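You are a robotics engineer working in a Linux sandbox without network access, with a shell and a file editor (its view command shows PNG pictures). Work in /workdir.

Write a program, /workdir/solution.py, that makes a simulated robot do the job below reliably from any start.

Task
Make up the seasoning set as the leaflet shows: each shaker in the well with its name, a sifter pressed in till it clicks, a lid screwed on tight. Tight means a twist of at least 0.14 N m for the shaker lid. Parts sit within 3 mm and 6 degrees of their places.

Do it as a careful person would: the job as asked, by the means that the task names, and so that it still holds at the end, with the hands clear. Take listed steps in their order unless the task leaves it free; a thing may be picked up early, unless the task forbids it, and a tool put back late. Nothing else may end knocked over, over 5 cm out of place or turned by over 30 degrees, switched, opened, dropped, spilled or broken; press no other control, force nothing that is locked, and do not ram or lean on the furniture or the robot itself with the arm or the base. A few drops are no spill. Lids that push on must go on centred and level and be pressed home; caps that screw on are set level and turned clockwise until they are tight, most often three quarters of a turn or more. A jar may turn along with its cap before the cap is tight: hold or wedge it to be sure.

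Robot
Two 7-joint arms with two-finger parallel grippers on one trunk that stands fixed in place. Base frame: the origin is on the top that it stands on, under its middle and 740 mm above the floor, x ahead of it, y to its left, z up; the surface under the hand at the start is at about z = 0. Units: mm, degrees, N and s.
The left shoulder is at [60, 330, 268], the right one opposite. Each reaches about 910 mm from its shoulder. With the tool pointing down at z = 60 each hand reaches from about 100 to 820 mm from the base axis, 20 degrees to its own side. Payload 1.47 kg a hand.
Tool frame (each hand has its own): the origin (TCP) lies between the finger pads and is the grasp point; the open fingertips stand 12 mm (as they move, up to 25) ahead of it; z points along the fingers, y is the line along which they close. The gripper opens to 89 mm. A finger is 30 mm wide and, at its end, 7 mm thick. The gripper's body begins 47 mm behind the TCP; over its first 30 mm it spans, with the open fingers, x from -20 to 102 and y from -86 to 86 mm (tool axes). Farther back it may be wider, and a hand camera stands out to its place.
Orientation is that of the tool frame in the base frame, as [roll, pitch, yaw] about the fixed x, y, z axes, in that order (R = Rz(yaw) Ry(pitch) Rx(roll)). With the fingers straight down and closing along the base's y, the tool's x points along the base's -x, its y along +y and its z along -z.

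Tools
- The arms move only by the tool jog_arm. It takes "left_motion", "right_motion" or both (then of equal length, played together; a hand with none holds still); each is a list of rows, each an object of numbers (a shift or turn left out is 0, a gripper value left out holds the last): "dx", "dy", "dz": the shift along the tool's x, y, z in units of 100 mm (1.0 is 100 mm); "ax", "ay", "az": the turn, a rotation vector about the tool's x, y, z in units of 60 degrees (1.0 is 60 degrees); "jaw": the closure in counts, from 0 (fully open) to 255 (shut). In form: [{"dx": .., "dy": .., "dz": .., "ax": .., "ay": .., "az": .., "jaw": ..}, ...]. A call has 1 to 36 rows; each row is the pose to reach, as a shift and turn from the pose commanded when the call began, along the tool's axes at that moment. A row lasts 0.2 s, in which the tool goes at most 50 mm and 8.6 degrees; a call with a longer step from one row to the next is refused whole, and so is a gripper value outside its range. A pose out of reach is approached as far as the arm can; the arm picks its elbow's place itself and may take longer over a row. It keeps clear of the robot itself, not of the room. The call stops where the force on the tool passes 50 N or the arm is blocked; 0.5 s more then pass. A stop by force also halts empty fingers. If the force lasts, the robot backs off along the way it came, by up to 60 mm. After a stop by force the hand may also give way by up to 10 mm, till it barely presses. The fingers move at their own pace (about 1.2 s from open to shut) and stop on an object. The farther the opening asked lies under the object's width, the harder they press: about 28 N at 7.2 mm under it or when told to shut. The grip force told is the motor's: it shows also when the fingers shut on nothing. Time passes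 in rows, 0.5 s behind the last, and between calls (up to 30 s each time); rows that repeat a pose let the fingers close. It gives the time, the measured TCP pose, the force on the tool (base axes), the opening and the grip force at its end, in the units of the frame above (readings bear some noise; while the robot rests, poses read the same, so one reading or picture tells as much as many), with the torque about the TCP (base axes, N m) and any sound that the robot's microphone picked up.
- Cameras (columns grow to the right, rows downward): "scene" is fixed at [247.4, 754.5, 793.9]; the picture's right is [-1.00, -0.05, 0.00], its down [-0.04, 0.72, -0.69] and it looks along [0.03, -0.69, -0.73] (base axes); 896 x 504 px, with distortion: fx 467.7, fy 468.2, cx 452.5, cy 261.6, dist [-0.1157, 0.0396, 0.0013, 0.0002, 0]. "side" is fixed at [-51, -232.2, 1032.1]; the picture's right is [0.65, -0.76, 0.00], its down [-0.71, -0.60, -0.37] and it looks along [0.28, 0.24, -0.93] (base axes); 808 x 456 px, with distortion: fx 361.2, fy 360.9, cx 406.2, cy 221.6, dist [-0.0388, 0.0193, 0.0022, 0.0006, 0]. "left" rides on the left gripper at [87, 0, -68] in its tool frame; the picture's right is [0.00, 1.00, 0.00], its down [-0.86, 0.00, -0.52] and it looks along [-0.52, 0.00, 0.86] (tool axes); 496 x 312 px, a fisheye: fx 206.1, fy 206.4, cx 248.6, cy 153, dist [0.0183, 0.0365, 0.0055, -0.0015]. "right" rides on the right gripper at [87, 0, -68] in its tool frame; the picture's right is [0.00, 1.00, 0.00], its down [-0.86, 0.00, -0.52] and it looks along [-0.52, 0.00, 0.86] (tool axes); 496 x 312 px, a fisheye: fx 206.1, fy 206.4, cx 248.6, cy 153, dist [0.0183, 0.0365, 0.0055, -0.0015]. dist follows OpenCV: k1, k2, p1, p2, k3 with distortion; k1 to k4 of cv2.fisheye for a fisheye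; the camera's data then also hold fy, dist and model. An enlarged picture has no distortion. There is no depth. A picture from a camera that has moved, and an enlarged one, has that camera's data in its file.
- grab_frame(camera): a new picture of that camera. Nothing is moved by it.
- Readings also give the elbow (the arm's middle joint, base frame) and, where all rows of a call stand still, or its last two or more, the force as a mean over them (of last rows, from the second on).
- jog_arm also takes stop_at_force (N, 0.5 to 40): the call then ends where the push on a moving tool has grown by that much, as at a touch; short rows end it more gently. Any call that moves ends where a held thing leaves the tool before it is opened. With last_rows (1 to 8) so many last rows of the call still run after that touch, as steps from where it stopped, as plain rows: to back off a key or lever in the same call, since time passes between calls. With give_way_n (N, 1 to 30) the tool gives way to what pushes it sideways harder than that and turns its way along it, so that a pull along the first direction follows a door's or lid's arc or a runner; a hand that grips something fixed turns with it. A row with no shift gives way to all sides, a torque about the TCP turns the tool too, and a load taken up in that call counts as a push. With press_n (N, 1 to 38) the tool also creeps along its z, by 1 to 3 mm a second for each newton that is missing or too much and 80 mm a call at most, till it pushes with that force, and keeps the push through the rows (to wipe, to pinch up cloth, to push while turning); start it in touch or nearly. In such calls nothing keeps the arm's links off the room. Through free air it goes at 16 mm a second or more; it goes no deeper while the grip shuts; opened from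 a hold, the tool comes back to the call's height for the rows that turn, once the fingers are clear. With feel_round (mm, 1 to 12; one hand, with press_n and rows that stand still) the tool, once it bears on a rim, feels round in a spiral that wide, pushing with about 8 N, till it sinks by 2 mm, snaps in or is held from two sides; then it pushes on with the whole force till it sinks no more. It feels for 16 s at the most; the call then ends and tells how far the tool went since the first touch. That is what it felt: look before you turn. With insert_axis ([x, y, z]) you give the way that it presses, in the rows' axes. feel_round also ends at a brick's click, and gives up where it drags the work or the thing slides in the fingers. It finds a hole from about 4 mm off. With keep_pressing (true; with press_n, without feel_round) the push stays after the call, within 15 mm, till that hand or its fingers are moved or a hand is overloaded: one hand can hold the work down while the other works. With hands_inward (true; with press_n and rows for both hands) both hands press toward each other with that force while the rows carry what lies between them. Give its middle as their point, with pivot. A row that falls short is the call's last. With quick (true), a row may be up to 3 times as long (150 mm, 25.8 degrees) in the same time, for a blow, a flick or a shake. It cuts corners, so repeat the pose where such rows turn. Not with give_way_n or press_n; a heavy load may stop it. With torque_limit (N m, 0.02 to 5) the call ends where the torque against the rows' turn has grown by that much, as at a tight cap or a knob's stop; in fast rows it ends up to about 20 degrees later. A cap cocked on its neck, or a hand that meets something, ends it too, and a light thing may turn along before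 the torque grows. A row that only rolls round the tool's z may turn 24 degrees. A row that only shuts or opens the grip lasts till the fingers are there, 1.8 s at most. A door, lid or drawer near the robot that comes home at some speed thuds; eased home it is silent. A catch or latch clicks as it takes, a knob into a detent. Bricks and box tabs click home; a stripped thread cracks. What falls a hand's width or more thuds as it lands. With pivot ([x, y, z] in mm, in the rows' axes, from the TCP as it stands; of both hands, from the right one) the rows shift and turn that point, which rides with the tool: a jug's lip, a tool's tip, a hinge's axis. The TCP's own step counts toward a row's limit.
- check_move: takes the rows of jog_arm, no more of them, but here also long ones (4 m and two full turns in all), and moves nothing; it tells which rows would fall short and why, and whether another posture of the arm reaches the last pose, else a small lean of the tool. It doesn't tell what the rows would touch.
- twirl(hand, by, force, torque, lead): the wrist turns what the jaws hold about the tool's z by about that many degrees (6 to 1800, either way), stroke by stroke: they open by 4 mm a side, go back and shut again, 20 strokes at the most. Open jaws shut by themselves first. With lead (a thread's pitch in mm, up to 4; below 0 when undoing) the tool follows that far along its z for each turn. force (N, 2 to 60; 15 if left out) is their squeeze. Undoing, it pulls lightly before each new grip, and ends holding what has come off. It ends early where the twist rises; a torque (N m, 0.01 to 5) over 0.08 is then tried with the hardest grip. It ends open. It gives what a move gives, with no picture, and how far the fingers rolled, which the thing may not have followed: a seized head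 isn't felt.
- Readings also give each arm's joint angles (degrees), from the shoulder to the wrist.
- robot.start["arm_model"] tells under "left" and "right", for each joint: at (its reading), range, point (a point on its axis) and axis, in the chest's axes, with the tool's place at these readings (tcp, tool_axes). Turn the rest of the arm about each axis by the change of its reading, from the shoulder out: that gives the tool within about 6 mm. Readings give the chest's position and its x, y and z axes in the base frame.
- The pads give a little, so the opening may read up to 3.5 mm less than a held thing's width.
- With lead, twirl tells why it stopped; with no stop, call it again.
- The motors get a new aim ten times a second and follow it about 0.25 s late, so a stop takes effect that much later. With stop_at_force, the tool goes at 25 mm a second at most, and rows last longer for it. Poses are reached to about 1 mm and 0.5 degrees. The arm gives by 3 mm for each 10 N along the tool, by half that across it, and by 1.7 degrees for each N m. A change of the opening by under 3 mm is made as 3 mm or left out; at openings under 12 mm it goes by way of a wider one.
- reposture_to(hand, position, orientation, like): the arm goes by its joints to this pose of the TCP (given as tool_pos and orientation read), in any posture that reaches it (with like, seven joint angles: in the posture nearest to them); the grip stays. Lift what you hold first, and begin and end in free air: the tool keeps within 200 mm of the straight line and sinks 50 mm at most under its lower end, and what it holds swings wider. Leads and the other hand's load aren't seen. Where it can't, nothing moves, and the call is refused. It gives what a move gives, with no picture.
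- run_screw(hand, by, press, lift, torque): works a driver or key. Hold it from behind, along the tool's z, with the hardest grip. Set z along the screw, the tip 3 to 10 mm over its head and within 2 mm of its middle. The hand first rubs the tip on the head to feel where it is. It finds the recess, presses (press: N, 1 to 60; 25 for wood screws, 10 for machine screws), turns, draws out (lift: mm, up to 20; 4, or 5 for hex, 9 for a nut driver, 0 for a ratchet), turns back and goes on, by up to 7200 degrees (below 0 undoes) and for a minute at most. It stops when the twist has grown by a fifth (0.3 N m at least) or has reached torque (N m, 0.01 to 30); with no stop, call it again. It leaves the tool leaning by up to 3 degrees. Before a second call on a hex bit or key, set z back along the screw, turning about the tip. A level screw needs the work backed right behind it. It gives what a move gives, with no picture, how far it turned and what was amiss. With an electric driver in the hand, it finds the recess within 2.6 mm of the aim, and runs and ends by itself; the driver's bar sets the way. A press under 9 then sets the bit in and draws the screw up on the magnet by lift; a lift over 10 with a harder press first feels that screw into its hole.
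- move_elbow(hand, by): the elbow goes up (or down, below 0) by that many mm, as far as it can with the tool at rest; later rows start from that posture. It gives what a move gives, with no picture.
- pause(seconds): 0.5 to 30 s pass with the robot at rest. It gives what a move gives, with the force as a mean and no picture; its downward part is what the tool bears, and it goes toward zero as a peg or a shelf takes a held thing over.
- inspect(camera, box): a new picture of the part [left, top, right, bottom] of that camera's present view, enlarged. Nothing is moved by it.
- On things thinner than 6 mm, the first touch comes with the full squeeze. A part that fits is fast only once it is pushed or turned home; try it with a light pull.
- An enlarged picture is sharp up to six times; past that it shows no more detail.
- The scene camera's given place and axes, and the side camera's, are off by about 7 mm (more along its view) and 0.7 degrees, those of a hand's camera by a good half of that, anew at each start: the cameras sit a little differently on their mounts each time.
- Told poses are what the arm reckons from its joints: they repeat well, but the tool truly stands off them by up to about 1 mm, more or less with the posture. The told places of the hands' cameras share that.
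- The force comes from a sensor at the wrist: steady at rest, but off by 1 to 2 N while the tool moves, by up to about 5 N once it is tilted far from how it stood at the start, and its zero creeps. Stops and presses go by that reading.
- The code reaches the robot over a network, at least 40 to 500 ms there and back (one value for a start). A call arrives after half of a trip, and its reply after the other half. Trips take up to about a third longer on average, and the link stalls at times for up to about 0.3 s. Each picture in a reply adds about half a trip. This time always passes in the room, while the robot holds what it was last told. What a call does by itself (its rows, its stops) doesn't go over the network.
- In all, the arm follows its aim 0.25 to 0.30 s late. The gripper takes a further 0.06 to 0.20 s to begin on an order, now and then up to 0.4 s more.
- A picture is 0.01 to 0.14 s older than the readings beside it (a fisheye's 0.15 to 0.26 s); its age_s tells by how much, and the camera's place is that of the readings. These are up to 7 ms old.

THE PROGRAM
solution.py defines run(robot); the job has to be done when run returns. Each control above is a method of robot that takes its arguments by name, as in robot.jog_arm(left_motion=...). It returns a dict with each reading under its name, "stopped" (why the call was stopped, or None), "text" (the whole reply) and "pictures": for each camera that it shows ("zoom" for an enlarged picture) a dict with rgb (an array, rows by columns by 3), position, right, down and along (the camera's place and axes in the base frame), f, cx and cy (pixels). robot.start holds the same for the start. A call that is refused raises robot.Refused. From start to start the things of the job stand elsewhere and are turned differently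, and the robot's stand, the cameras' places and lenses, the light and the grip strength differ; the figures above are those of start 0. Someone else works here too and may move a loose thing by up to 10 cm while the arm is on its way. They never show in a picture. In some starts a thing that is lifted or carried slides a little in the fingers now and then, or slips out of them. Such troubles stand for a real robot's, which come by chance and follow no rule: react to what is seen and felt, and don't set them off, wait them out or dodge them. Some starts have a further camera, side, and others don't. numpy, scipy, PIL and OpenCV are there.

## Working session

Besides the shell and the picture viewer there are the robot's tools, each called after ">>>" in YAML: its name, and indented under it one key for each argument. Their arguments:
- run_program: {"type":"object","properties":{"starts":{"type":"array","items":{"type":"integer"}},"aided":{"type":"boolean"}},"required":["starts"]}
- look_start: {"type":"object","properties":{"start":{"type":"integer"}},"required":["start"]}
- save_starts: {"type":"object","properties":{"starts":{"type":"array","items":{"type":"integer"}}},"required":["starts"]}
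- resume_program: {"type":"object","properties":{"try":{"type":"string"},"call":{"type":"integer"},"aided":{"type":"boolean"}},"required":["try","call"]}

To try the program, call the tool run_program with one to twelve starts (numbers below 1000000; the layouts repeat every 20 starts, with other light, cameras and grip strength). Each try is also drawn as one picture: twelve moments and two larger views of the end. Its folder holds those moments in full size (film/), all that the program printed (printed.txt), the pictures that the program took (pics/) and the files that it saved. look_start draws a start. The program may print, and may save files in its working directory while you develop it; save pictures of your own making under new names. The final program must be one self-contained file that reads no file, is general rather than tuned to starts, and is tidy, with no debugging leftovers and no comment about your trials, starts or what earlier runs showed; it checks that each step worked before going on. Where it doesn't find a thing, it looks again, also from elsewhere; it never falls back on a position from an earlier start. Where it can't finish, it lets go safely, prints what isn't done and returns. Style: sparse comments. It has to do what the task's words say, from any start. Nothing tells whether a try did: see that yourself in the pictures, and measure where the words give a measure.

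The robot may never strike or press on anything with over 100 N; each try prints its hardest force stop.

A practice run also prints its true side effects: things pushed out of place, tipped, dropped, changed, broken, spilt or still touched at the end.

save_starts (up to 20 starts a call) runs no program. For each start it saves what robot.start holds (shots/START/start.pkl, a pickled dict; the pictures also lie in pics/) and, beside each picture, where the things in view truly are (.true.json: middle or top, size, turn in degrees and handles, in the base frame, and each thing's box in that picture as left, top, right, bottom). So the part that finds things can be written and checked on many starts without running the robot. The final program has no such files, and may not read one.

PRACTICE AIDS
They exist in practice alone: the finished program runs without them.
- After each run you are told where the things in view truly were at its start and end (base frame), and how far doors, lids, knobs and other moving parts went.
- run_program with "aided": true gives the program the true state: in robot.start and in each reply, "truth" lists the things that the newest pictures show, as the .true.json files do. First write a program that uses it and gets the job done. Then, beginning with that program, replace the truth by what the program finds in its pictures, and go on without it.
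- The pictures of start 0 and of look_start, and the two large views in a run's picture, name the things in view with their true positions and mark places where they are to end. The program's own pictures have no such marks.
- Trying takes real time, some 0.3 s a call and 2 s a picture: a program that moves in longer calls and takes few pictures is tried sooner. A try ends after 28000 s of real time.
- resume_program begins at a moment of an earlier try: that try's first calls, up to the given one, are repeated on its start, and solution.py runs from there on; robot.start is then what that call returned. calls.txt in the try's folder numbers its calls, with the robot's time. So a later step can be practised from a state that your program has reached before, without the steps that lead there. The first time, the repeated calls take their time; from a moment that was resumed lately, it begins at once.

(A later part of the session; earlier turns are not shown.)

```bash
cd /workdir/dev && cat build.sh && wc -l p*.py dbg.py && cat p0_geom.py p1_arm.py
```

```text
#!/bin/bash
# build.sh [debug files...]
cd /workdir/dev
python3 - "$@" <<'P'
import sys, glob
parts=[open(f).read().strip('\n') for f in sorted(glob.glob('p[0-9]_*.py'))+sys.argv[1:]]
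open('/workdir/solution.py','w').write('\n\n\n'.join(parts)+'\n')
P
python3 -m py_compile /workdir/solution.py && wc -l /workdir/solution.py
  184 p0_geom.py
  254 p1_arm.py
   60 p2_view.py
  203 p3_fit.py
  175 p4_find.py
  135 p5_plan.py
  414 p6_job.py
   65 dbg.py
 1490 total
"""Makes up the seasoning set: shakers into their wells, sifters pressed in, lids screwed on."""
import functools
import heapq
import itertools
import re
from collections import namedtuple

import cv2
import numpy as np
from scipy.optimize import linear_sum_assignment
from scipy.spatial.transform import Rotation

UP = np.array([0.0, 0.0, 1.0])
FLIP = np.diag([1.0, -1.0, -1.0])
SPICES = ('garlic', 'paprika', 'basil', 'pepper')

# Sizes in mm. A thing's frame has its origin in the middle and z along its axis.
SIZE = {'shaker': (42, 42, 72), 'sifter': (34, 34, 11), 'lid': (42, 42, 20), 'neck': (34, 34, 0), 'block': (304, 96, 30),
        'leaflet': (420, 4, 297), 'lid board': (220, 220, 10), 'shaker board': (190, 190, 10)}
ROUND = ('sifter', 'lid', 'post')
WELL_X, WELL_Y, WELL_WIDTH, WELL_FLOOR = (-112.5, -37.5, 37.5, 112.5), 12.0, 44.0, 10.0
BOARD_TOP = 10.0
LEAFLET_LEAN = 27.0
NECK_TOP = WELL_FLOOR + 72
SIFTER_TOP = NECK_TOP + 4
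LID_TOP = NECK_TOP + 8
THREAD_PITCH, LID_TORQUE = 4.0, 0.25

CAMERA_AT = np.array([87.0, 0.0, -68.0])
CAMERA_AXES = np.array([[0, 1, 0], [-0.8557, 0, -0.5175], [-0.5175, 0, 0.8557]])
OPEN = 89.0
CLEARANCE = 16.0


class Trouble(Exception):
    """A step did not work out."""


class Slipped(Trouble):
    """A held thing has left the fingers."""


# ---------------------------------------------------------------- geometry

def rv(degrees):
    return Rotation.from_rotvec(degrees, degrees=True).as_matrix()


def rotvec(R):
    return Rotation.from_matrix(R).as_rotvec(degrees=True)


def ry(a):
    c, s = np.cos(a), np.sin(a)
    o = np.zeros_like(c)
    return np.stack([c, o, s, o, o + 1, o, -s, o, c], -1).reshape(np.shape(c) + (3, 3))


def rz(a):
    c, s = np.cos(a), np.sin(a)
    o = np.zeros_like(c)
    return np.stack([c, -s, o, s, c, o, o, o, o + 1], -1).reshape(np.shape(c) + (3, 3))


def yawed(degrees):
    return rz(np.radians(degrees))


def wrap(angle, period=360):
    return (angle + period / 2) % period - period / 2


def unit(v):
    return v / (np.linalg.norm(v, axis=-1, keepdims=True) + 1e-12)


def bearing(v):
    return np.degrees(np.arctan2(v[1], v[0]))


def at_height(p, z):
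    return np.array([p[0], p[1], z], float)


def lean_of(axis):
    """The rotation vector that takes the vertical to an axis."""
    across = np.cross(UP, axis)
    return unit(across) * np.degrees(np.arctan2(np.linalg.norm(across), axis[2]))


def facing(heading, pitch=0.0):
    """Fingers down, the camera's side toward heading; pitch swings the fingers to that side."""
    return yawed(heading) @ FLIP @ ry(np.radians(pitch))


def heading_and_lean(R):
    lean = lean_of(-R[:, 2])
    return bearing(rv(-lean) @ R[:, 0]), lean


def lattice(low, high, step):
    """Points on the faces of a box."""
    ticks = [np.linspace(a, b, int(np.ceil(abs(b - a) / step)) + 1) for a, b in zip(low, high)]
    points = np.stack(np.meshgrid(*ticks, indexing='ij'), -1).reshape(-1, 3)
    return points[(np.isclose(points, low) | np.isclose(points, high)).any(1)]


class Thing:
    def __init__(self, kind, p, R=np.eye(3), size=None, name=None):
        self.kind, self.name = kind, name or kind
        self.p, self.R = np.array(p, float), np.array(R, float)
        self.half = np.array(SIZE[kind] if size is None else size, float) / 2
        self.score = self.match = 0.0

    def moved(self, p, R=None):
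        return Thing(self.kind, p, self.R if R is None else R, 2 * self.half, self.name)

    def place(self, points):
        return np.asarray(points, float) @ self.R.T + self.p

    def outline(self, margin=0.0, step=14):
        """Points on the thing's surface, or a margin outside it."""
        points = lattice(-self.half - margin, self.half + margin, step)
        if self.kind in ROUND:
            points[:, :2] = unit(points[:, :2]) * np.abs(points[:, :2]).max(1, keepdims=True)
        return self.place(points)

    @property
    def tilt(self):
        return np.degrees(np.arccos(np.clip(self.R[2, 2], -1, 1)))

    @property
    def yaw(self):
        return bearing(self.R[:, 0])

    def distance(self, points):
        """Signed distance of points from the thing."""
        local = (points - self.p) @ self.R
        if self.kind in ROUND:
            return box_distance(np.stack([np.hypot(local[..., 0], local[..., 1]), local[..., 2]], -1), self.half[1:])
        return box_distance(local, self.half)

    def hides(self, points, eye):
        """Whether the thing's box lies between the eye and each point."""
        start, way = (eye - self.p) @ self.R, (points - eye) @ self.R
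        way = np.where(np.abs(way) < 1e-6, 1e-6, way)
        a, b = (-self.half - start) / way, (self.half - start) / way
        enter, leave = np.minimum(a, b).max(-1), np.maximum(a, b).min(-1)
        return (enter < leave) & (enter < 0.99) & (leave > 0)


def box_distance(local, half):
    out = np.abs(local) - half
    return np.linalg.norm(np.maximum(out, 0), axis=-1) + np.minimum(out.max(-1), 0)


def tip_reach(width):
    """How far the fingertips stand ahead of the TCP: the fingers swing on 55 mm links."""
    return np.sqrt(55 ** 2 - (width / 2 - 9) ** 2) - 30


def finger_boxes(width):
    y, z = width / 2, tip_reach(width)
    boxes = [((-15, y, z - 9), (15, y + 7, z)), ((-15, y, z - 42), (15, y + 13.5, z - 9)),
             ((-15, y, z - 58), (15, y + 22, z - 42)), ((-15, y, z - 90), (15, y + 43, z - 58))]
    return boxes + [((a[0], -b[1], a[2]), (b[0], -a[1], b[2])) for a, b in boxes]


HAND_BODY = np.vstack([lattice(*box, 22) for box in (
    ((-22, -52, -77), (22, 52, -47)), ((-42, -55, -150), (42, 55, -77)), ((-68, -25, -170), (-42, 25, -95)),
    ((66, -20, -92), (104, 20, -47)), ((42, -10, -125), (66, 10, -75)), ((-48, -48, -290), (48, 48, -150)))])


def hand_points(width):
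    return np.vstack([HAND_BODY] + [lattice(*box, 8 if box[1][2] > 0 else 16) for box in finger_boxes(width)])


def gap(points, obstacles):
    """The least distance of some points from a list of things."""
    low, high = points.min(0), points.max(0)
    near = [t for t in obstacles if (np.maximum(low - t.p, t.p - high) < np.abs(t.R) @ t.half + 40).all()]
    return min([40.0] + [t.distance(points).min() for t in near])


# ---------------------------------------------------------------- arms

class Chain:
    """Closed-form kinematics of one arm, from the model that the robot tells."""

    def __init__(self, model, chest):
        points = np.array(model['point'] + [model['tcp']], float)
        axes = np.array(model['axis'], float)
        for j, angle in enumerate(model['at']):
            back = rv(-angle * axes[j] / np.linalg.norm(axes[j]))
            points[j + 1:] = (points[j + 1:] - points[j]) @ back.T + points[j]
            axes[j + 1:] = axes[j + 1:] @ back.T
        self.sign = np.sign(axes[:, 1] + axes[:, 2])
        self.limits = np.array(model['range'], float)
        self.shoulder = points[0] + chest
        self.upper, self.fore, self.hand = np.diff(points[[0, 3, 5, 7]], axis=0) * [1, 0, 1]

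    def postures(self, p, R):
        """All postures (degrees) that reach a pose, with the points that outline their elbows."""
        q7 = np.radians(np.arange(-174.0, 175, 2))
        R6 = R @ np.diag([-1.0, -1, 1]) @ rz(-q7)
        reach = p - R6 @ self.hand - self.shoulder
        a, b = np.linalg.norm(self.upper), np.linalg.norm(self.fore)
        with np.errstate(invalid='ignore'):
            bend = np.arccos(((reach ** 2).sum(1) - a * a - b * b) / (2 * a * b))
            q4 = bend + np.arctan2(*self.upper[::2]) - np.arctan2(*self.fore[::2])
            v = ry(-q4) @ self.upper + self.fore
            u = np.einsum('nji,nj->ni', R6, reach)
            q5 = np.arcsin(-u[:, 1] / v[:, 0])
        q4, q7, u, v, R6 = (np.concatenate([x, x]) for x in (q4, q7, u, v, R6))
        q5 = np.r_[q5, np.pi - q5]
        q6 = np.arctan2(v[:, 0] * np.cos(q5), v[:, 2]) - np.arctan2(u[:, 0], u[:, 2])
        R4 = R6 @ ry(-q6) @ rz(-q5)
        R3 = R4 @ ry(-q4)
        q1 = np.arctan2(R3[:, 1, 2], R3[:, 0, 2])
        q2 = np.arccos(np.clip(R3[:, 2, 2], -1, 1))
        q3 = np.arctan2(R3[:, 2, 1], -R3[:, 2, 0])
        q = np.degrees(np.c_[q1, q2, q3, q4, q5, q6, q7])
        q = np.r_[q, q * [1, -1, 1, 1, 1, 1, 1] + [180, 0, 180, 0, 0, 0, 0]] * self.sign
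        q[:, [0, 2, 4, 5]] = wrap(q[:, [0, 2, 4, 5]])
        elbow = self.shoulder + R3 @ self.upper
        outline = np.stack([elbow, elbow - R3[:, :, 0] * self.upper[0], elbow + R4[:, :, 0] * self.fore[0]], 1)
        outline = np.r_[outline, outline]
        ok = ((q > self.limits[:, 0]) & (q < self.limits[:, 1])).all(1)
        return q[ok], outline[ok]

    def rated(self, p, R):
        """Postures for a pose and their costs: elbow up and clear of the side wall, joints off their ends."""
        q, outline = self.postures(p, R)
        margin = np.minimum(q - self.limits[:, 0], self.limits[:, 1] - q)
        margin[:, 3] = 2 * np.minimum(q[:, 3] - 30, margin[:, 3])
        sideways = np.abs((outline[:, 0] - self.shoulder) @ unit(np.cross(UP, p - self.shoulder)))
        outward = -outline[:, :, 1].min(1) - 330
        cost = ((np.clip(30 - margin, 0, None) ** 2).sum(1) / 100 + (sideways / 130) ** 2
                + (q[:, 2] / 120) ** 2 + (q[:, 4] / 120) ** 2 + (np.clip(outward - 45, 0, None) / 15) ** 2)
        ok = (outline[:, 0, 2] > 290) & (outward < 85) & (margin.min(1) > 4)
        return q[ok], cost[ok]

    def strain(self, p, R):
        return min(self.rated(p, R)[1], default=np.inf)

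    def easiest(self, p, R):
        q, cost = self.rated(p, R)
        return q[cost.argmin()]

    def roll(self, q):
        """How far the hand is rolled clockwise from having its camera outward."""
        return self.sign[6] * q[6]

    def follow(self, poses, start=None):
        """The cheapest smooth run of postures through some poses, and its cost."""
        layers = [] if start is None else [(np.array([start]), np.zeros(1), None)]
        for p, R in poses:
            q, cost = self.rated(p, R)
            if not len(q):
                return None, np.inf
            came = None
            if layers:
                before, spent, _ = layers[-1]
                change = q[:, None] - before
                total = spent + (change ** 2) @ [0.3, 1, 0.3, 1, 1, 1, 0.2] / 40 ** 2
                total += ((change[..., 0] + change[..., 2]) / 40) ** 2
                came = total.argmin(1)
                cost = cost + total.min(1)
            layers.append((q, cost, came))
        index, run = layers[-1][1].argmin(), []
        for q, _, came in layers[::-1][:len(poses)]:
            run.append(q[index])
            index = came[index] if came is not None else 0
        return run[::-1], layers[-1][1].min()


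class Arm:
    def __init__(self, robot, side, readings):
        self.robot, self.side, self.readings = robot, side, readings
        self.chain = Chain(robot.start['arm_model'][side], np.array(robot.start['chest position']))
        self.lens = robot.start['pictures'][side]
        self.mount = np.zeros(6)
        self.load = None  # the held thing, in the tool's frame
        self.heard = ''

    @property
    def p(self):
        return np.array(self.readings[self.side + '_tool_pos'], float)

    @property
    def R(self):
        return Rotation.from_euler('xyz', self.readings[self.side + '_orientation'], degrees=True).as_matrix()

    @property
    def joints(self):
        return np.array(self.readings[self.side + '_joint angles'], float)

    @property
    def width(self):
        return self.readings[self.side + '_gripper_width']

    @property
    def held(self):
        return self.load.moved(self.p + self.R @ self.load.p, self.R @ self.load.R)

    def call(self, control, **arguments):
        try:
            reply = getattr(self.robot, control)(**arguments)
        except self.robot.Refused as refusal:
            raise Trouble(f'{control} was refused: {refusal}')
        self.readings.update(reply)
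        self.heard += ' '.join(re.findall('heard:.*', reply['text']))
        if self.load is not None and self.width < 2 * self.load.half[1] - 10:
            lost, self.load = self.held, None
            raise Slipped(f'the {lost.name} has slipped out of the {self.side} hand', lost)
        return reply

    def jog(self, rows, **options):
        return self.call('jog_arm', **{self.side + '_motion': rows}, **options)

    def line(self, p, R, step, **options):
        shift, turn = self.R.T @ (p - self.p), rotvec(self.R.T @ R)
        count = int(np.clip(np.ceil(max(np.linalg.norm(shift) / step, np.linalg.norm(turn) / 6)), 1, 36))
        whole = np.r_[shift / 100, turn / 60]
        return self.jog([dict(zip(('dx', 'dy', 'dz', 'ax', 'ay', 'az'), (whole * (i + 1) / count).tolist()))
                         for i in range(count)], **options)

    def glide(self, p, R=None):
        """A straight move through free air."""
        R = self.R if R is None else R
        for _ in range(2):
            stopped = self.line(p, R, 14)['stopped']
            if stopped:
                raise Trouble(stopped)
            if np.linalg.norm(self.p - p) < 4:
                return
        raise Trouble(f'the {self.side} arm fell short')

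    def feel(self, p, force, step=2.0):
        """A slow straight move that ends at a touch; tells whether it did."""
        return bool(self.line(p, self.R, step, stop_at_force=force)['stopped'])

    def settle(self, p, R):
        """Works off the last millimetre."""
        for _ in range(8):
            miss, turn = p - self.p, rotvec(R @ self.R.T)
            if np.linalg.norm(miss * (1, 1, 0.3)) < 0.3 and np.linalg.norm(turn) < 0.45:
                break
            self.line(self.p + 0.6 * miss, rv(0.6 * turn) @ self.R, 5)

    def grip(self, width):
        self.jog([{'jaw': float(np.clip(255 * (1 - width / OPEN), 0, 255))}])

    def release(self):
        self.load = None
        self.grip(self.width + 11)

    def rest(self):
        self.call('pause', seconds=0.5)

    def shape(self):
        return np.vstack([hand_points(self.width)] + ([] if self.load is None else [self.load.outline()]))

    def route(self, p, R, height, arc):
        """Poses from here to a goal: up, across at a height (straight, or round the shoulder), down."""
        shoulder = self.chain.shoulder
        (a0, lean0), (a1, lean1) = heading_and_lean(self.R), heading_and_lean(R)
        out0, out1 = (self.p - shoulder)[:2], (p - shoulder)[:2]
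        b0, b1 = bearing(out0), bearing(out1)
        guess0, guess1 = b0 - self.chain.roll(self.joints), b1 - self.chain.roll(self.chain.easiest(p, R))
        a0, a1 = guess0 + wrap(a0 - guess0), guess1 + wrap(a1 - guess1)
        z0, z1 = max(height, self.p[2]), max(height, p[2])
        count = int(np.ceil(max(np.linalg.norm(out1 - out0) / 130, abs(b1 - b0) / 25, abs(a1 - a0) / 100,
                                np.linalg.norm(lean1 - lean0) / 20, abs(z1 - z0) / 130, 1)))
        poses = [(at_height(self.p, z0), self.R)] if z0 > self.p[2] + 3 else []
        for t in np.arange(1, count + 1) / count:
            out = out0 + t * (out1 - out0)
            if arc:
                radius = (1 - t) * np.linalg.norm(out0) + t * np.linalg.norm(out1)
                out = yawed(b0 + t * (b1 - b0))[:2, 0] * radius
            poses.append((at_height(shoulder[:2] + out, z0 + t * (z1 - z0)),
                          rv(lean0 + t * (lean1 - lean0)) @ facing(a0 + t * (a1 - a0))))
        return poses + [(p, R)] * int(z1 > p[2] + 1)

    def clears(self, poses, obstacles):
        """Whether a route keeps its distance; near its ends it only has to come no closer than they are."""
        shape, poses = self.shape(), [(self.p, self.R)] + poses
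        ends = [(p, min(gap(shape @ R.T + p, obstacles) - 1, CLEARANCE)) for p, R in (poses[0], poses[-1])]
        for (p0, R0), (p1, R1) in zip(poses, poses[1:]):
            turn = rotvec(R0.T @ R1)
            for t in np.arange(1, 7) / 6:
                p = p0 + t * (p1 - p0)
                needed = min(least + np.linalg.norm((p - end)[:2]) / 5 for end, least in ends)
                if gap(shape @ (R0 @ rv(t * turn)).T + p, obstacles) < min(needed, CLEARANCE):
                    return False
        return True

    def travel(self, p, R, obstacles, onward=()):
        """Goes to a pose through free air, arriving in a posture that suits the poses to follow."""
        p = np.array(p, float)
        if self.chain.strain(p, R) == np.inf:
            raise Trouble(f'the {self.side} arm cannot reach {p.round()}')
        lowest, ways = min(self.p[2], p[2]), []
        for height in [lowest] + [z for z in (110, 140, 175, 220, 270, 330) if z > lowest + 10]:
            for arc in (True, False):
                poses = self.route(p, R, height, arc)
                if self.clears(poses, obstacles):
                    run, cost = self.chain.follow(poses + list(onward), self.joints)
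                    ways += [] if run is None else [(cost / len(run) + height / 30, poses, run)]
            if any(way[0] < height / 30 + 2.5 for way in ways):
                break
        if not ways:
            raise Trouble(f'the {self.side} arm finds no way to {p.round()}')
        for (point, frame), q in zip(*min(ways, key=lambda way: way[0])[1:]):
            angles = Rotation.from_matrix(frame).as_euler('xyz', degrees=True)
            reply = self.call('reposture_to', hand=self.side, position=point.tolist(),
                              orientation=angles.tolist(), like=q.tolist())
            if reply['stopped']:
                self.rest()
                raise Trouble(reply['stopped'])
        self.rest()

    def picture(self, points):
        """An enlarged picture that takes in some points."""
        rays = (points - self.p - self.R @ CAMERA_AT) @ self.R @ CAMERA_AXES.T
        angle = np.arctan2(np.hypot(rays[:, 0], rays[:, 1]), rays[:, 2])[:, None]
        bent = angle * np.polyval([*self.lens['dist'][::-1], 1], angle ** 2)
        pixels = (self.lens['cx'], self.lens['cy']) + self.lens['f'] * bent * unit(rays[:, :2])
        box = np.clip(np.r_[pixels.min(0), pixels.max(0)], 0, np.tile(self.lens['rgb'].shape[1::-1], 2))
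        if min(box[2:] - box[:2]) < 15:
            raise Trouble(f'the place is out of the {self.side} camera\'s view')
        return self.zoom(box)

    def zoom(self, box):
        reply = self.call('inspect', camera=self.side, box=[int(v) for v in box])
        return View(reply['pictures']['zoom'], self, self.width)
```

```bash
cd /workdir/dev && cat p2_view.py p3_fit.py
```

```text
# ---------------------------------------------------------------- pictures

# Pictures are judged by three tints, from log colour: lightness, greyness (against wood) and greenness.
TINTS = np.array([[1 / 3, 1 / 3, 1 / 3], [-1, 0, 1], [-0.5, 1, -0.5]], np.float32)


class View:
    """A hand camera's enlarged picture; its pose follows the arm's present estimate of the camera's mount."""

    def __init__(self, picture, arm, width):
        self.picture, self.arm = picture, arm
        self.told = np.array([picture['right'], picture['down'], picture['along']], float)
        self.size = np.array(picture['rgb'].shape[1::-1])
        self.colours = [cv2.GaussianBlur(picture['rgb'].astype(np.float32), (0, 0), 0.7) + 4]
        for _ in range(5):
            self.colours.append(cv2.pyrDown(self.colours[-1]))
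        self.tinted = [np.log(level) @ TINTS.T for level in self.colours]
        tool = self.told.T @ CAMERA_AXES
        tcp = picture['position'] - tool @ CAMERA_AT
        self.fingers = [Thing('finger', tcp + tool @ np.add(a, b) / 2, tool, np.subtract(b, a) + 3)
                        for a, b in finger_boxes(width)]

    @property
    def position(self):
        return self.picture['position'] + self.arm.mount[:3] @ self.told

    @property
    def matrix(self):
        pic = self.picture
        lens = np.array([[pic['f'], 0, pic['cx']], [0, pic['f'], pic['cy']], [0, 0, 1]])
        return lens @ rv(self.arm.mount[3:]) @ self.told

    def project(self, points):
        return flatten((points - self.position) @ self.matrix.T)

    def scale(self, point):
        """Pixels for each mm at a point."""
        return self.picture['f'] / max((point - self.position) @ self.told[2], 20)

    def inside(self, pixels, border=2):
        return ((pixels > border) & (pixels < self.size - 1 - border)).all(-1)

    def sees(self, points, blockers=()):
        seen = self.inside(self.project(points))
        for thing in (*self.fingers, *blockers):
            seen &= ~thing.hides(points, self.position)
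        return seen


def flatten(rays):
    return rays[..., :2] / np.maximum(rays[..., 2:], 1)


def sample(levels, pixels, sigma):
    """A picture's values at some pixels, smoothed over about sigma pixels; NaN outside it."""
    level = int(np.clip(round(np.log2(sigma / 0.8)), 0, len(levels) - 1))
    where = (pixels.reshape(-1, 2) / 2 ** level).astype(np.float32)
    table = np.concatenate([where, np.zeros((256 - len(where) % 256, 2), np.float32)]).reshape(-1, 256, 2)
    values = cv2.remap(levels[level], table, None, cv2.INTER_LINEAR, borderValue=(np.nan,) * 4)
    return values.reshape(-1, 3)[:len(where)].reshape(pixels.shape[:-1] + (3,))
# ---------------------------------------------------------------- fitting things to pictures

# How the tints fall across a border, from its inner to its outer side; 1 is a clear border.
GREY, LIGHT, PALE, HOLE, BOARD, ANY = (0, 4, 0), (4, 0, 0), (2, 3, 0), (-3, 0, 0), (3, -1, 8), (0, 0, 0)
BORDER = np.dtype([('at', 'f4', 3), ('out', 'f4', 3), ('face', 'f4', 3), ('key', 'f4', 3), ('room', 'f4'), ('exact', '?')])


def straight(a, b, out, face, key, room, step, exact=True):
    """A border from a to b on a face; room is how far its two sides keep their looks."""
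    count = max(round(np.linalg.norm(np.subtract(b, a)) / step), 1)
    return np.array([(a + np.subtract(b, a) * (i + 0.5) / count, out, face, key, room, exact)
                     for i in range(count)], BORDER)


def circle(x, y, z, radius, key, room, count, slope=0):
    """A round border; with a slope it counts only on the side that is near the camera (or far, below 0)."""
    outs = rz(np.arange(count) * 2 * np.pi / count)[:, :, 0]
    return np.array([((x, y, z) + radius * out, out, unit(UP + slope * out), key, room, True) for out in outs], BORDER)


def rectangle(x, y, z, length, width, key, room, step, corner=2):
    sides = []
    for turn, (a, b) in zip(rz(np.arange(4) * np.pi / 2), [(length / 2, width / 2), (width / 2, length / 2)] * 2):
        sides.append(straight(turn @ (a, corner - b, z) + (x, y, 0), turn @ (a, b - corner, z) + (x, y, 0),
                              turn[:, 0], UP, key, room, step))
    return np.concatenate(sides)


def turned(borders, R):
    borders = borders.copy()
    for field in ('at', 'out', 'face'):
        borders[field] = borders[field] @ R.T
    return borders


def shaker_borders():
    front, side = np.array([1, 0, 0]), np.array([0, 1, 0])
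    face = [straight((x, -15, z), (x, 15, z), out * UP, front, PALE, room, 4.5)
            for x, z, out, room in ((21.2, 10.2, 1, 3), (21.2, -1.9, -1, 3), (20.5, 15.8, -1, 4), (20.6, -30.6, 1, 3))]
    for s in (-1, 1):
        face += [straight((21.3, 16.05 * s, -1), (21.3, 16.05 * s, 9), s * side, front, PALE, 2, 3.4),
                 straight((20.5, 20 * s, -28), (20.5, 20 * s, 14), -s * side, front, PALE, 6, 8, False),
                 straight((0, 16.5 * s, 26), (0, 16.5 * s, 35), s * side, front, GREY, 6, 4, False)]
    face.append(straight((20, -17, 22), (20, 17, 22), front, UP, GREY, 6, 5, False))
    return np.concatenate([turned(np.concatenate(face), yawed(90 * k)) for k in range(4)]
                          + [circle(0, 0, 35.9, 17, PALE, 2, 24), circle(0, 0, 35.3, 13.65, np.negative(LIGHT), 2, 20)])


SIFTER_RIM = circle(0, 0, 5.1, 16.7, GREY, 6, 40)
SIFTER_HOLES = np.concatenate([circle(x, y, 5.5, 1.8, HOLE, 1.8, 10)
                               for x, y, _ in [(0, 0, 0), *8 * rz(np.arange(6) * np.pi / 3)[:, :, 0]]])
BORDERS = {
    'shaker': shaker_borders(),
    'lid': np.concatenate([circle(0, 0, 9.1, 20.55, GREY, 7, 48, 3.5), circle(0, 0, 10.2, 19.7, GREY, 7, 48, -3.5)]),
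    'sifter': np.concatenate([SIFTER_RIM, SIFTER_HOLES]),
    'lid board': rectangle(0, 0, 5, 220, 220, BOARD, 12, 10, 14),
    'shaker board': rectangle(0, 0, 5, 190, 190, BOARD, 12, 10, 14),
    'leaflet': np.concatenate([straight((-205, -2, -148.5), (205, -2, -148.5), -UP, (0, -1, 0), GREY, 16, 8)] + [
        straight((210 * s, -2, -145), (210 * s, -2, 30), (s, 0, 0), (0, -1, 0), GREY, 16, 8) for s in (-1, 1)]),
    'block': np.concatenate([rectangle(0, 0, 15, 304, 96, PALE, 12, 6)]
                            + [rectangle(x, WELL_Y, 15, WELL_WIDTH, WELL_WIDTH, np.negative(LIGHT), 12, 5) for x in WELL_X]),
}

# Caps in the fingers lie in shadow and in front of anything; so does a sifter in its shaker.
CLOSE_BORDERS = {
    'shaker': BORDERS['shaker'],
    'neck': np.concatenate([circle(0, 0, 0, 13.35, ANY, 2, 48), circle(0, 0, 0, 17, ANY, 2, 48)]),
    'lid': np.concatenate([circle(0, 0, 10, 19.65, ANY, 3, 72), circle(0, 0, -10, 20.7, ANY, 4, 48, 50),
                           circle(0, 0, 8.9, 20.5, ANY, 1, 32, 50)]),
    'sifter': np.concatenate([circle(0, 0, 5.5, 16.25, ANY, 3, 48, -3.5), circle(0, 0, 1.5, 16.87, ANY, 2, 24, 50), SIFTER_HOLES]),
}


def clearness(fall, key):
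    clear = sum(fall[..., k] * key[..., k] for k in range(3))
    return clear if key.any(-1).all() else np.where(key.any(-1), clear, 4 * np.linalg.norm(fall, axis=-1))


def agreement(borders, views, p, R, blur):
    """For many poses, how well the pictures show borders where a thing would have them, give or take blur mm."""
    blur = min(blur, borders['room'].max())
    step = borders['out'] * np.minimum(blur, borders['room'])[:, None]
    sides = np.concatenate([borders['at'] - step, borders['at'] + step]).astype(np.float32)
    sides = np.c_[sides, np.ones(len(sides), np.float32)]
    total = np.zeros(len(p))
    for view in views:
        near = view.inside(view.project(p), -np.linalg.norm(step + borders['at'], axis=1).max() * view.scale(p.mean(0)))
        if not near.any():
            continue
        away = p[near] - view.position
        poses = (view.matrix @ np.concatenate([R[near], away[..., None]], 2)).astype(np.float32)
        u, v, depth = (poses[:, k] @ sides.T for k in range(3))
        depth = np.maximum(depth, 1)
        tints = sample(view.tinted, np.stack([u / depth, v / depth], -1), 0.45 * blur * view.scale(p[near].mean(0)))
        clear = clearness(tints[:, :len(borders)] - tints[:, len(borders):], borders['key'])
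        eye = -np.einsum('nij,ni->nj', R[near], away).astype(np.float32)
        shown = (eye @ borders['face'].T - (borders['at'] * borders['face']).sum(1)) / np.linalg.norm(eye, axis=1)[:, None]
        total[near] += np.nansum(np.clip(3 * shown - 0.3, 0, 1) * (clear / (1 + np.abs(clear)) - 0.15), 1)
    return total / len(borders)


def search(thing, views, spread, blurs, borders=None, count=200, axes=np.eye(3)):
    """Moves a thing to where it agrees best with the pictures; spread is in mm and degrees, along the axes."""
    borders = BORDERS[thing.kind] if borders is None else borders
    random = np.random.default_rng(0)
    mean, root = np.zeros(6), np.diag(np.array(spread, float)) @ np.kron(np.eye(2), axes.T)
    for blur in blurs:
        tries = mean + random.standard_normal((count, len(root))) @ root
        tries[0] = mean
        score = agreement(borders, views, thing.p + tries[:, :3], rv(tries[:, 3:]) @ thing.R, blur)
        best = tries[np.argsort(-score)[:count // 12]]
        root = np.vstack([(best - best.mean(0)) * 1.1 / np.sqrt(len(best)), 0.3 * np.linalg.qr(root)[1]])
        mean = best[:len(best) // 2].mean(0)
    found = thing.moved(thing.p + mean[:3], rv(mean[3:]) @ thing.R)
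    found.score = score.max()
    return found


def sightings(view, thing, reach, blockers=(), borders=None):
    """Where a thing's borders lie in a picture, within reach mm: points, pixels, directions across, and clearness."""
    borders = BORDERS[thing.kind] if borders is None else borders
    points = thing.place(borders['at'])
    facing_us = (unit(view.position - points) * (borders['face'] @ thing.R.T)).sum(1)
    keep = borders['exact'] & (facing_us > 0.2) & view.sees(points, blockers)
    borders, points = borders[keep], points[keep]
    at, scale = view.project(points), view.scale(thing.p)
    along = unit(view.project(points + np.cross(borders['face'], borders['out']) @ thing.R.T) - at)
    across = view.project(points + borders['out'] @ thing.R.T) - at
    across -= along * (across * along).sum(1, keepdims=True)
    span = np.maximum(np.minimum(reach * scale, 0.7 * borders['room'] * np.linalg.norm(across, axis=1)), 2.0)
    across = unit(across)
    sigma = max(reach * scale / 8, 1.0)
    ticks = np.linspace(-1, 1, 21)
    line = at[:, None] + across[:, None] * (span[:, None] * ticks)[..., None]
    inner, outer = (sum(sample(view.colours, line + (side * across + shift * along)[:, None] * sigma, sigma)
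                        for shift in (-2, 0, 2)) for side in (-1.2, 1.2))
    fall = 3 * (inner - outer) / np.mean(inner + outer, 1, keepdims=True) @ TINTS.T
    clear = np.nan_to_num(clearness(fall, borders['key'][:, None]))
    peaks = (clear[:, 1:-1] >= clear[:, 2:]) & (clear[:, 1:-1] > clear[:, :-2])
    best = (clear[:, 1:-1] * peaks * np.exp(-ticks[1:-1] ** 2)).argmax(1)
    row = np.arange(len(best))
    a, b, c = (clear[row, best + k] for k in range(3))
    offset = (ticks[best + 1] + 0.1 * np.clip((a - c) / (2 * (a - 2 * b + c) - 1e-9), -1, 1)) * span
    return borders['at'], at + across * offset[:, None], across / scale, np.clip(2 * b - 0.2, 0, 1) * peaks[row, best]


def misfit(view, thing, seen):
    local, pixels, across, _ = seen
    return ((view.project(thing.place(local)) - pixels) * across).sum(1)


def solve(misfits, weights, start, spread, tolerance):
    """Robust least squares, with each unknown held near zero by its spread."""
    x, spread = np.array(start, float), np.array(spread, float)
    free = np.flatnonzero(spread)
    for _ in range(5):
        r = misfits(x)
        J = np.array([(misfits(x + 0.01 * np.eye(len(x))[k]) - r) / 0.01 for k in free]).T.reshape(len(r), len(free))
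        w = weights / (1 + (r / tolerance) ** 2) ** 2 / 0.4 ** 2
        hold = 1 / spread[free] ** 2
        x[free] -= np.linalg.solve(J.T * w @ J + np.diag(hold), J.T * w @ r + hold * x[free])
    return x


def fit(thing, views, spread, reaches=(2.5, 1.5, 1.0), blockers=(), borders=None, axes=np.eye(3)):
    """Lays a thing's borders onto those in the pictures. Its match is the share of them that is found in place."""
    def posed(x):
        return thing.moved(thing.p + axes @ x[:3], rv(axes @ x[3:]) @ thing.R)

    def misfits(x):
        return np.concatenate([misfit(view, posed(x), s) for view, s in zip(views, seen)])

    x = np.zeros(6)
    for reach in reaches:
        seen = [sightings(view, posed(x), reach, blockers, borders) for view in views]
        weights = np.concatenate([s[3] for s in seen])
        x = solve(misfits, weights, x, spread, 0.6 * reach)
    found = posed(x)
    found.score = thing.score
    found.match = (weights * np.exp(-(misfits(x) / (0.6 * min(reach, 1))) ** 2)).sum() / max(len(weights), 20)
    return found


def calibrate(arm, views, block, blockers=()):
    """Finds how a hand's camera sits on its mount from several pictures of the block; gives the block's place."""
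    seen = []
    for view in views:
        alone = search(block, [view], (6, 6, 5, 0, 0, 1.5), (8, 6, 4, 3, 2, 1.5))
        alone = fit(alone, [view], (9, 9, 9, 1, 1, 3), (3, 2, 1.2), blockers)
        seen.append(sightings(view, alone, 1.2, blockers))

    def misfits(x):
        arm.mount = x[:6]
        posed = block.moved(block.p + x[6:9], yawed(x[9]) @ block.R)
        return np.concatenate([misfit(view, posed, s) for view, s in zip(views, seen)])

    x = np.r_[arm.mount, np.zeros(4)]
    for tolerance in (20, 3, 1):
        x = solve(misfits, np.concatenate([s[3] for s in seen]), x, (5, 5, 5, 1, 1, 1, 20, 20, 0, 5), tolerance)
    arm.mount = x[:6]
    return fit(block.moved(block.p + x[6:9], yawed(x[9]) @ block.R), views, (3, 3, 0, 0, 0, 1), (1.5,), blockers)
```

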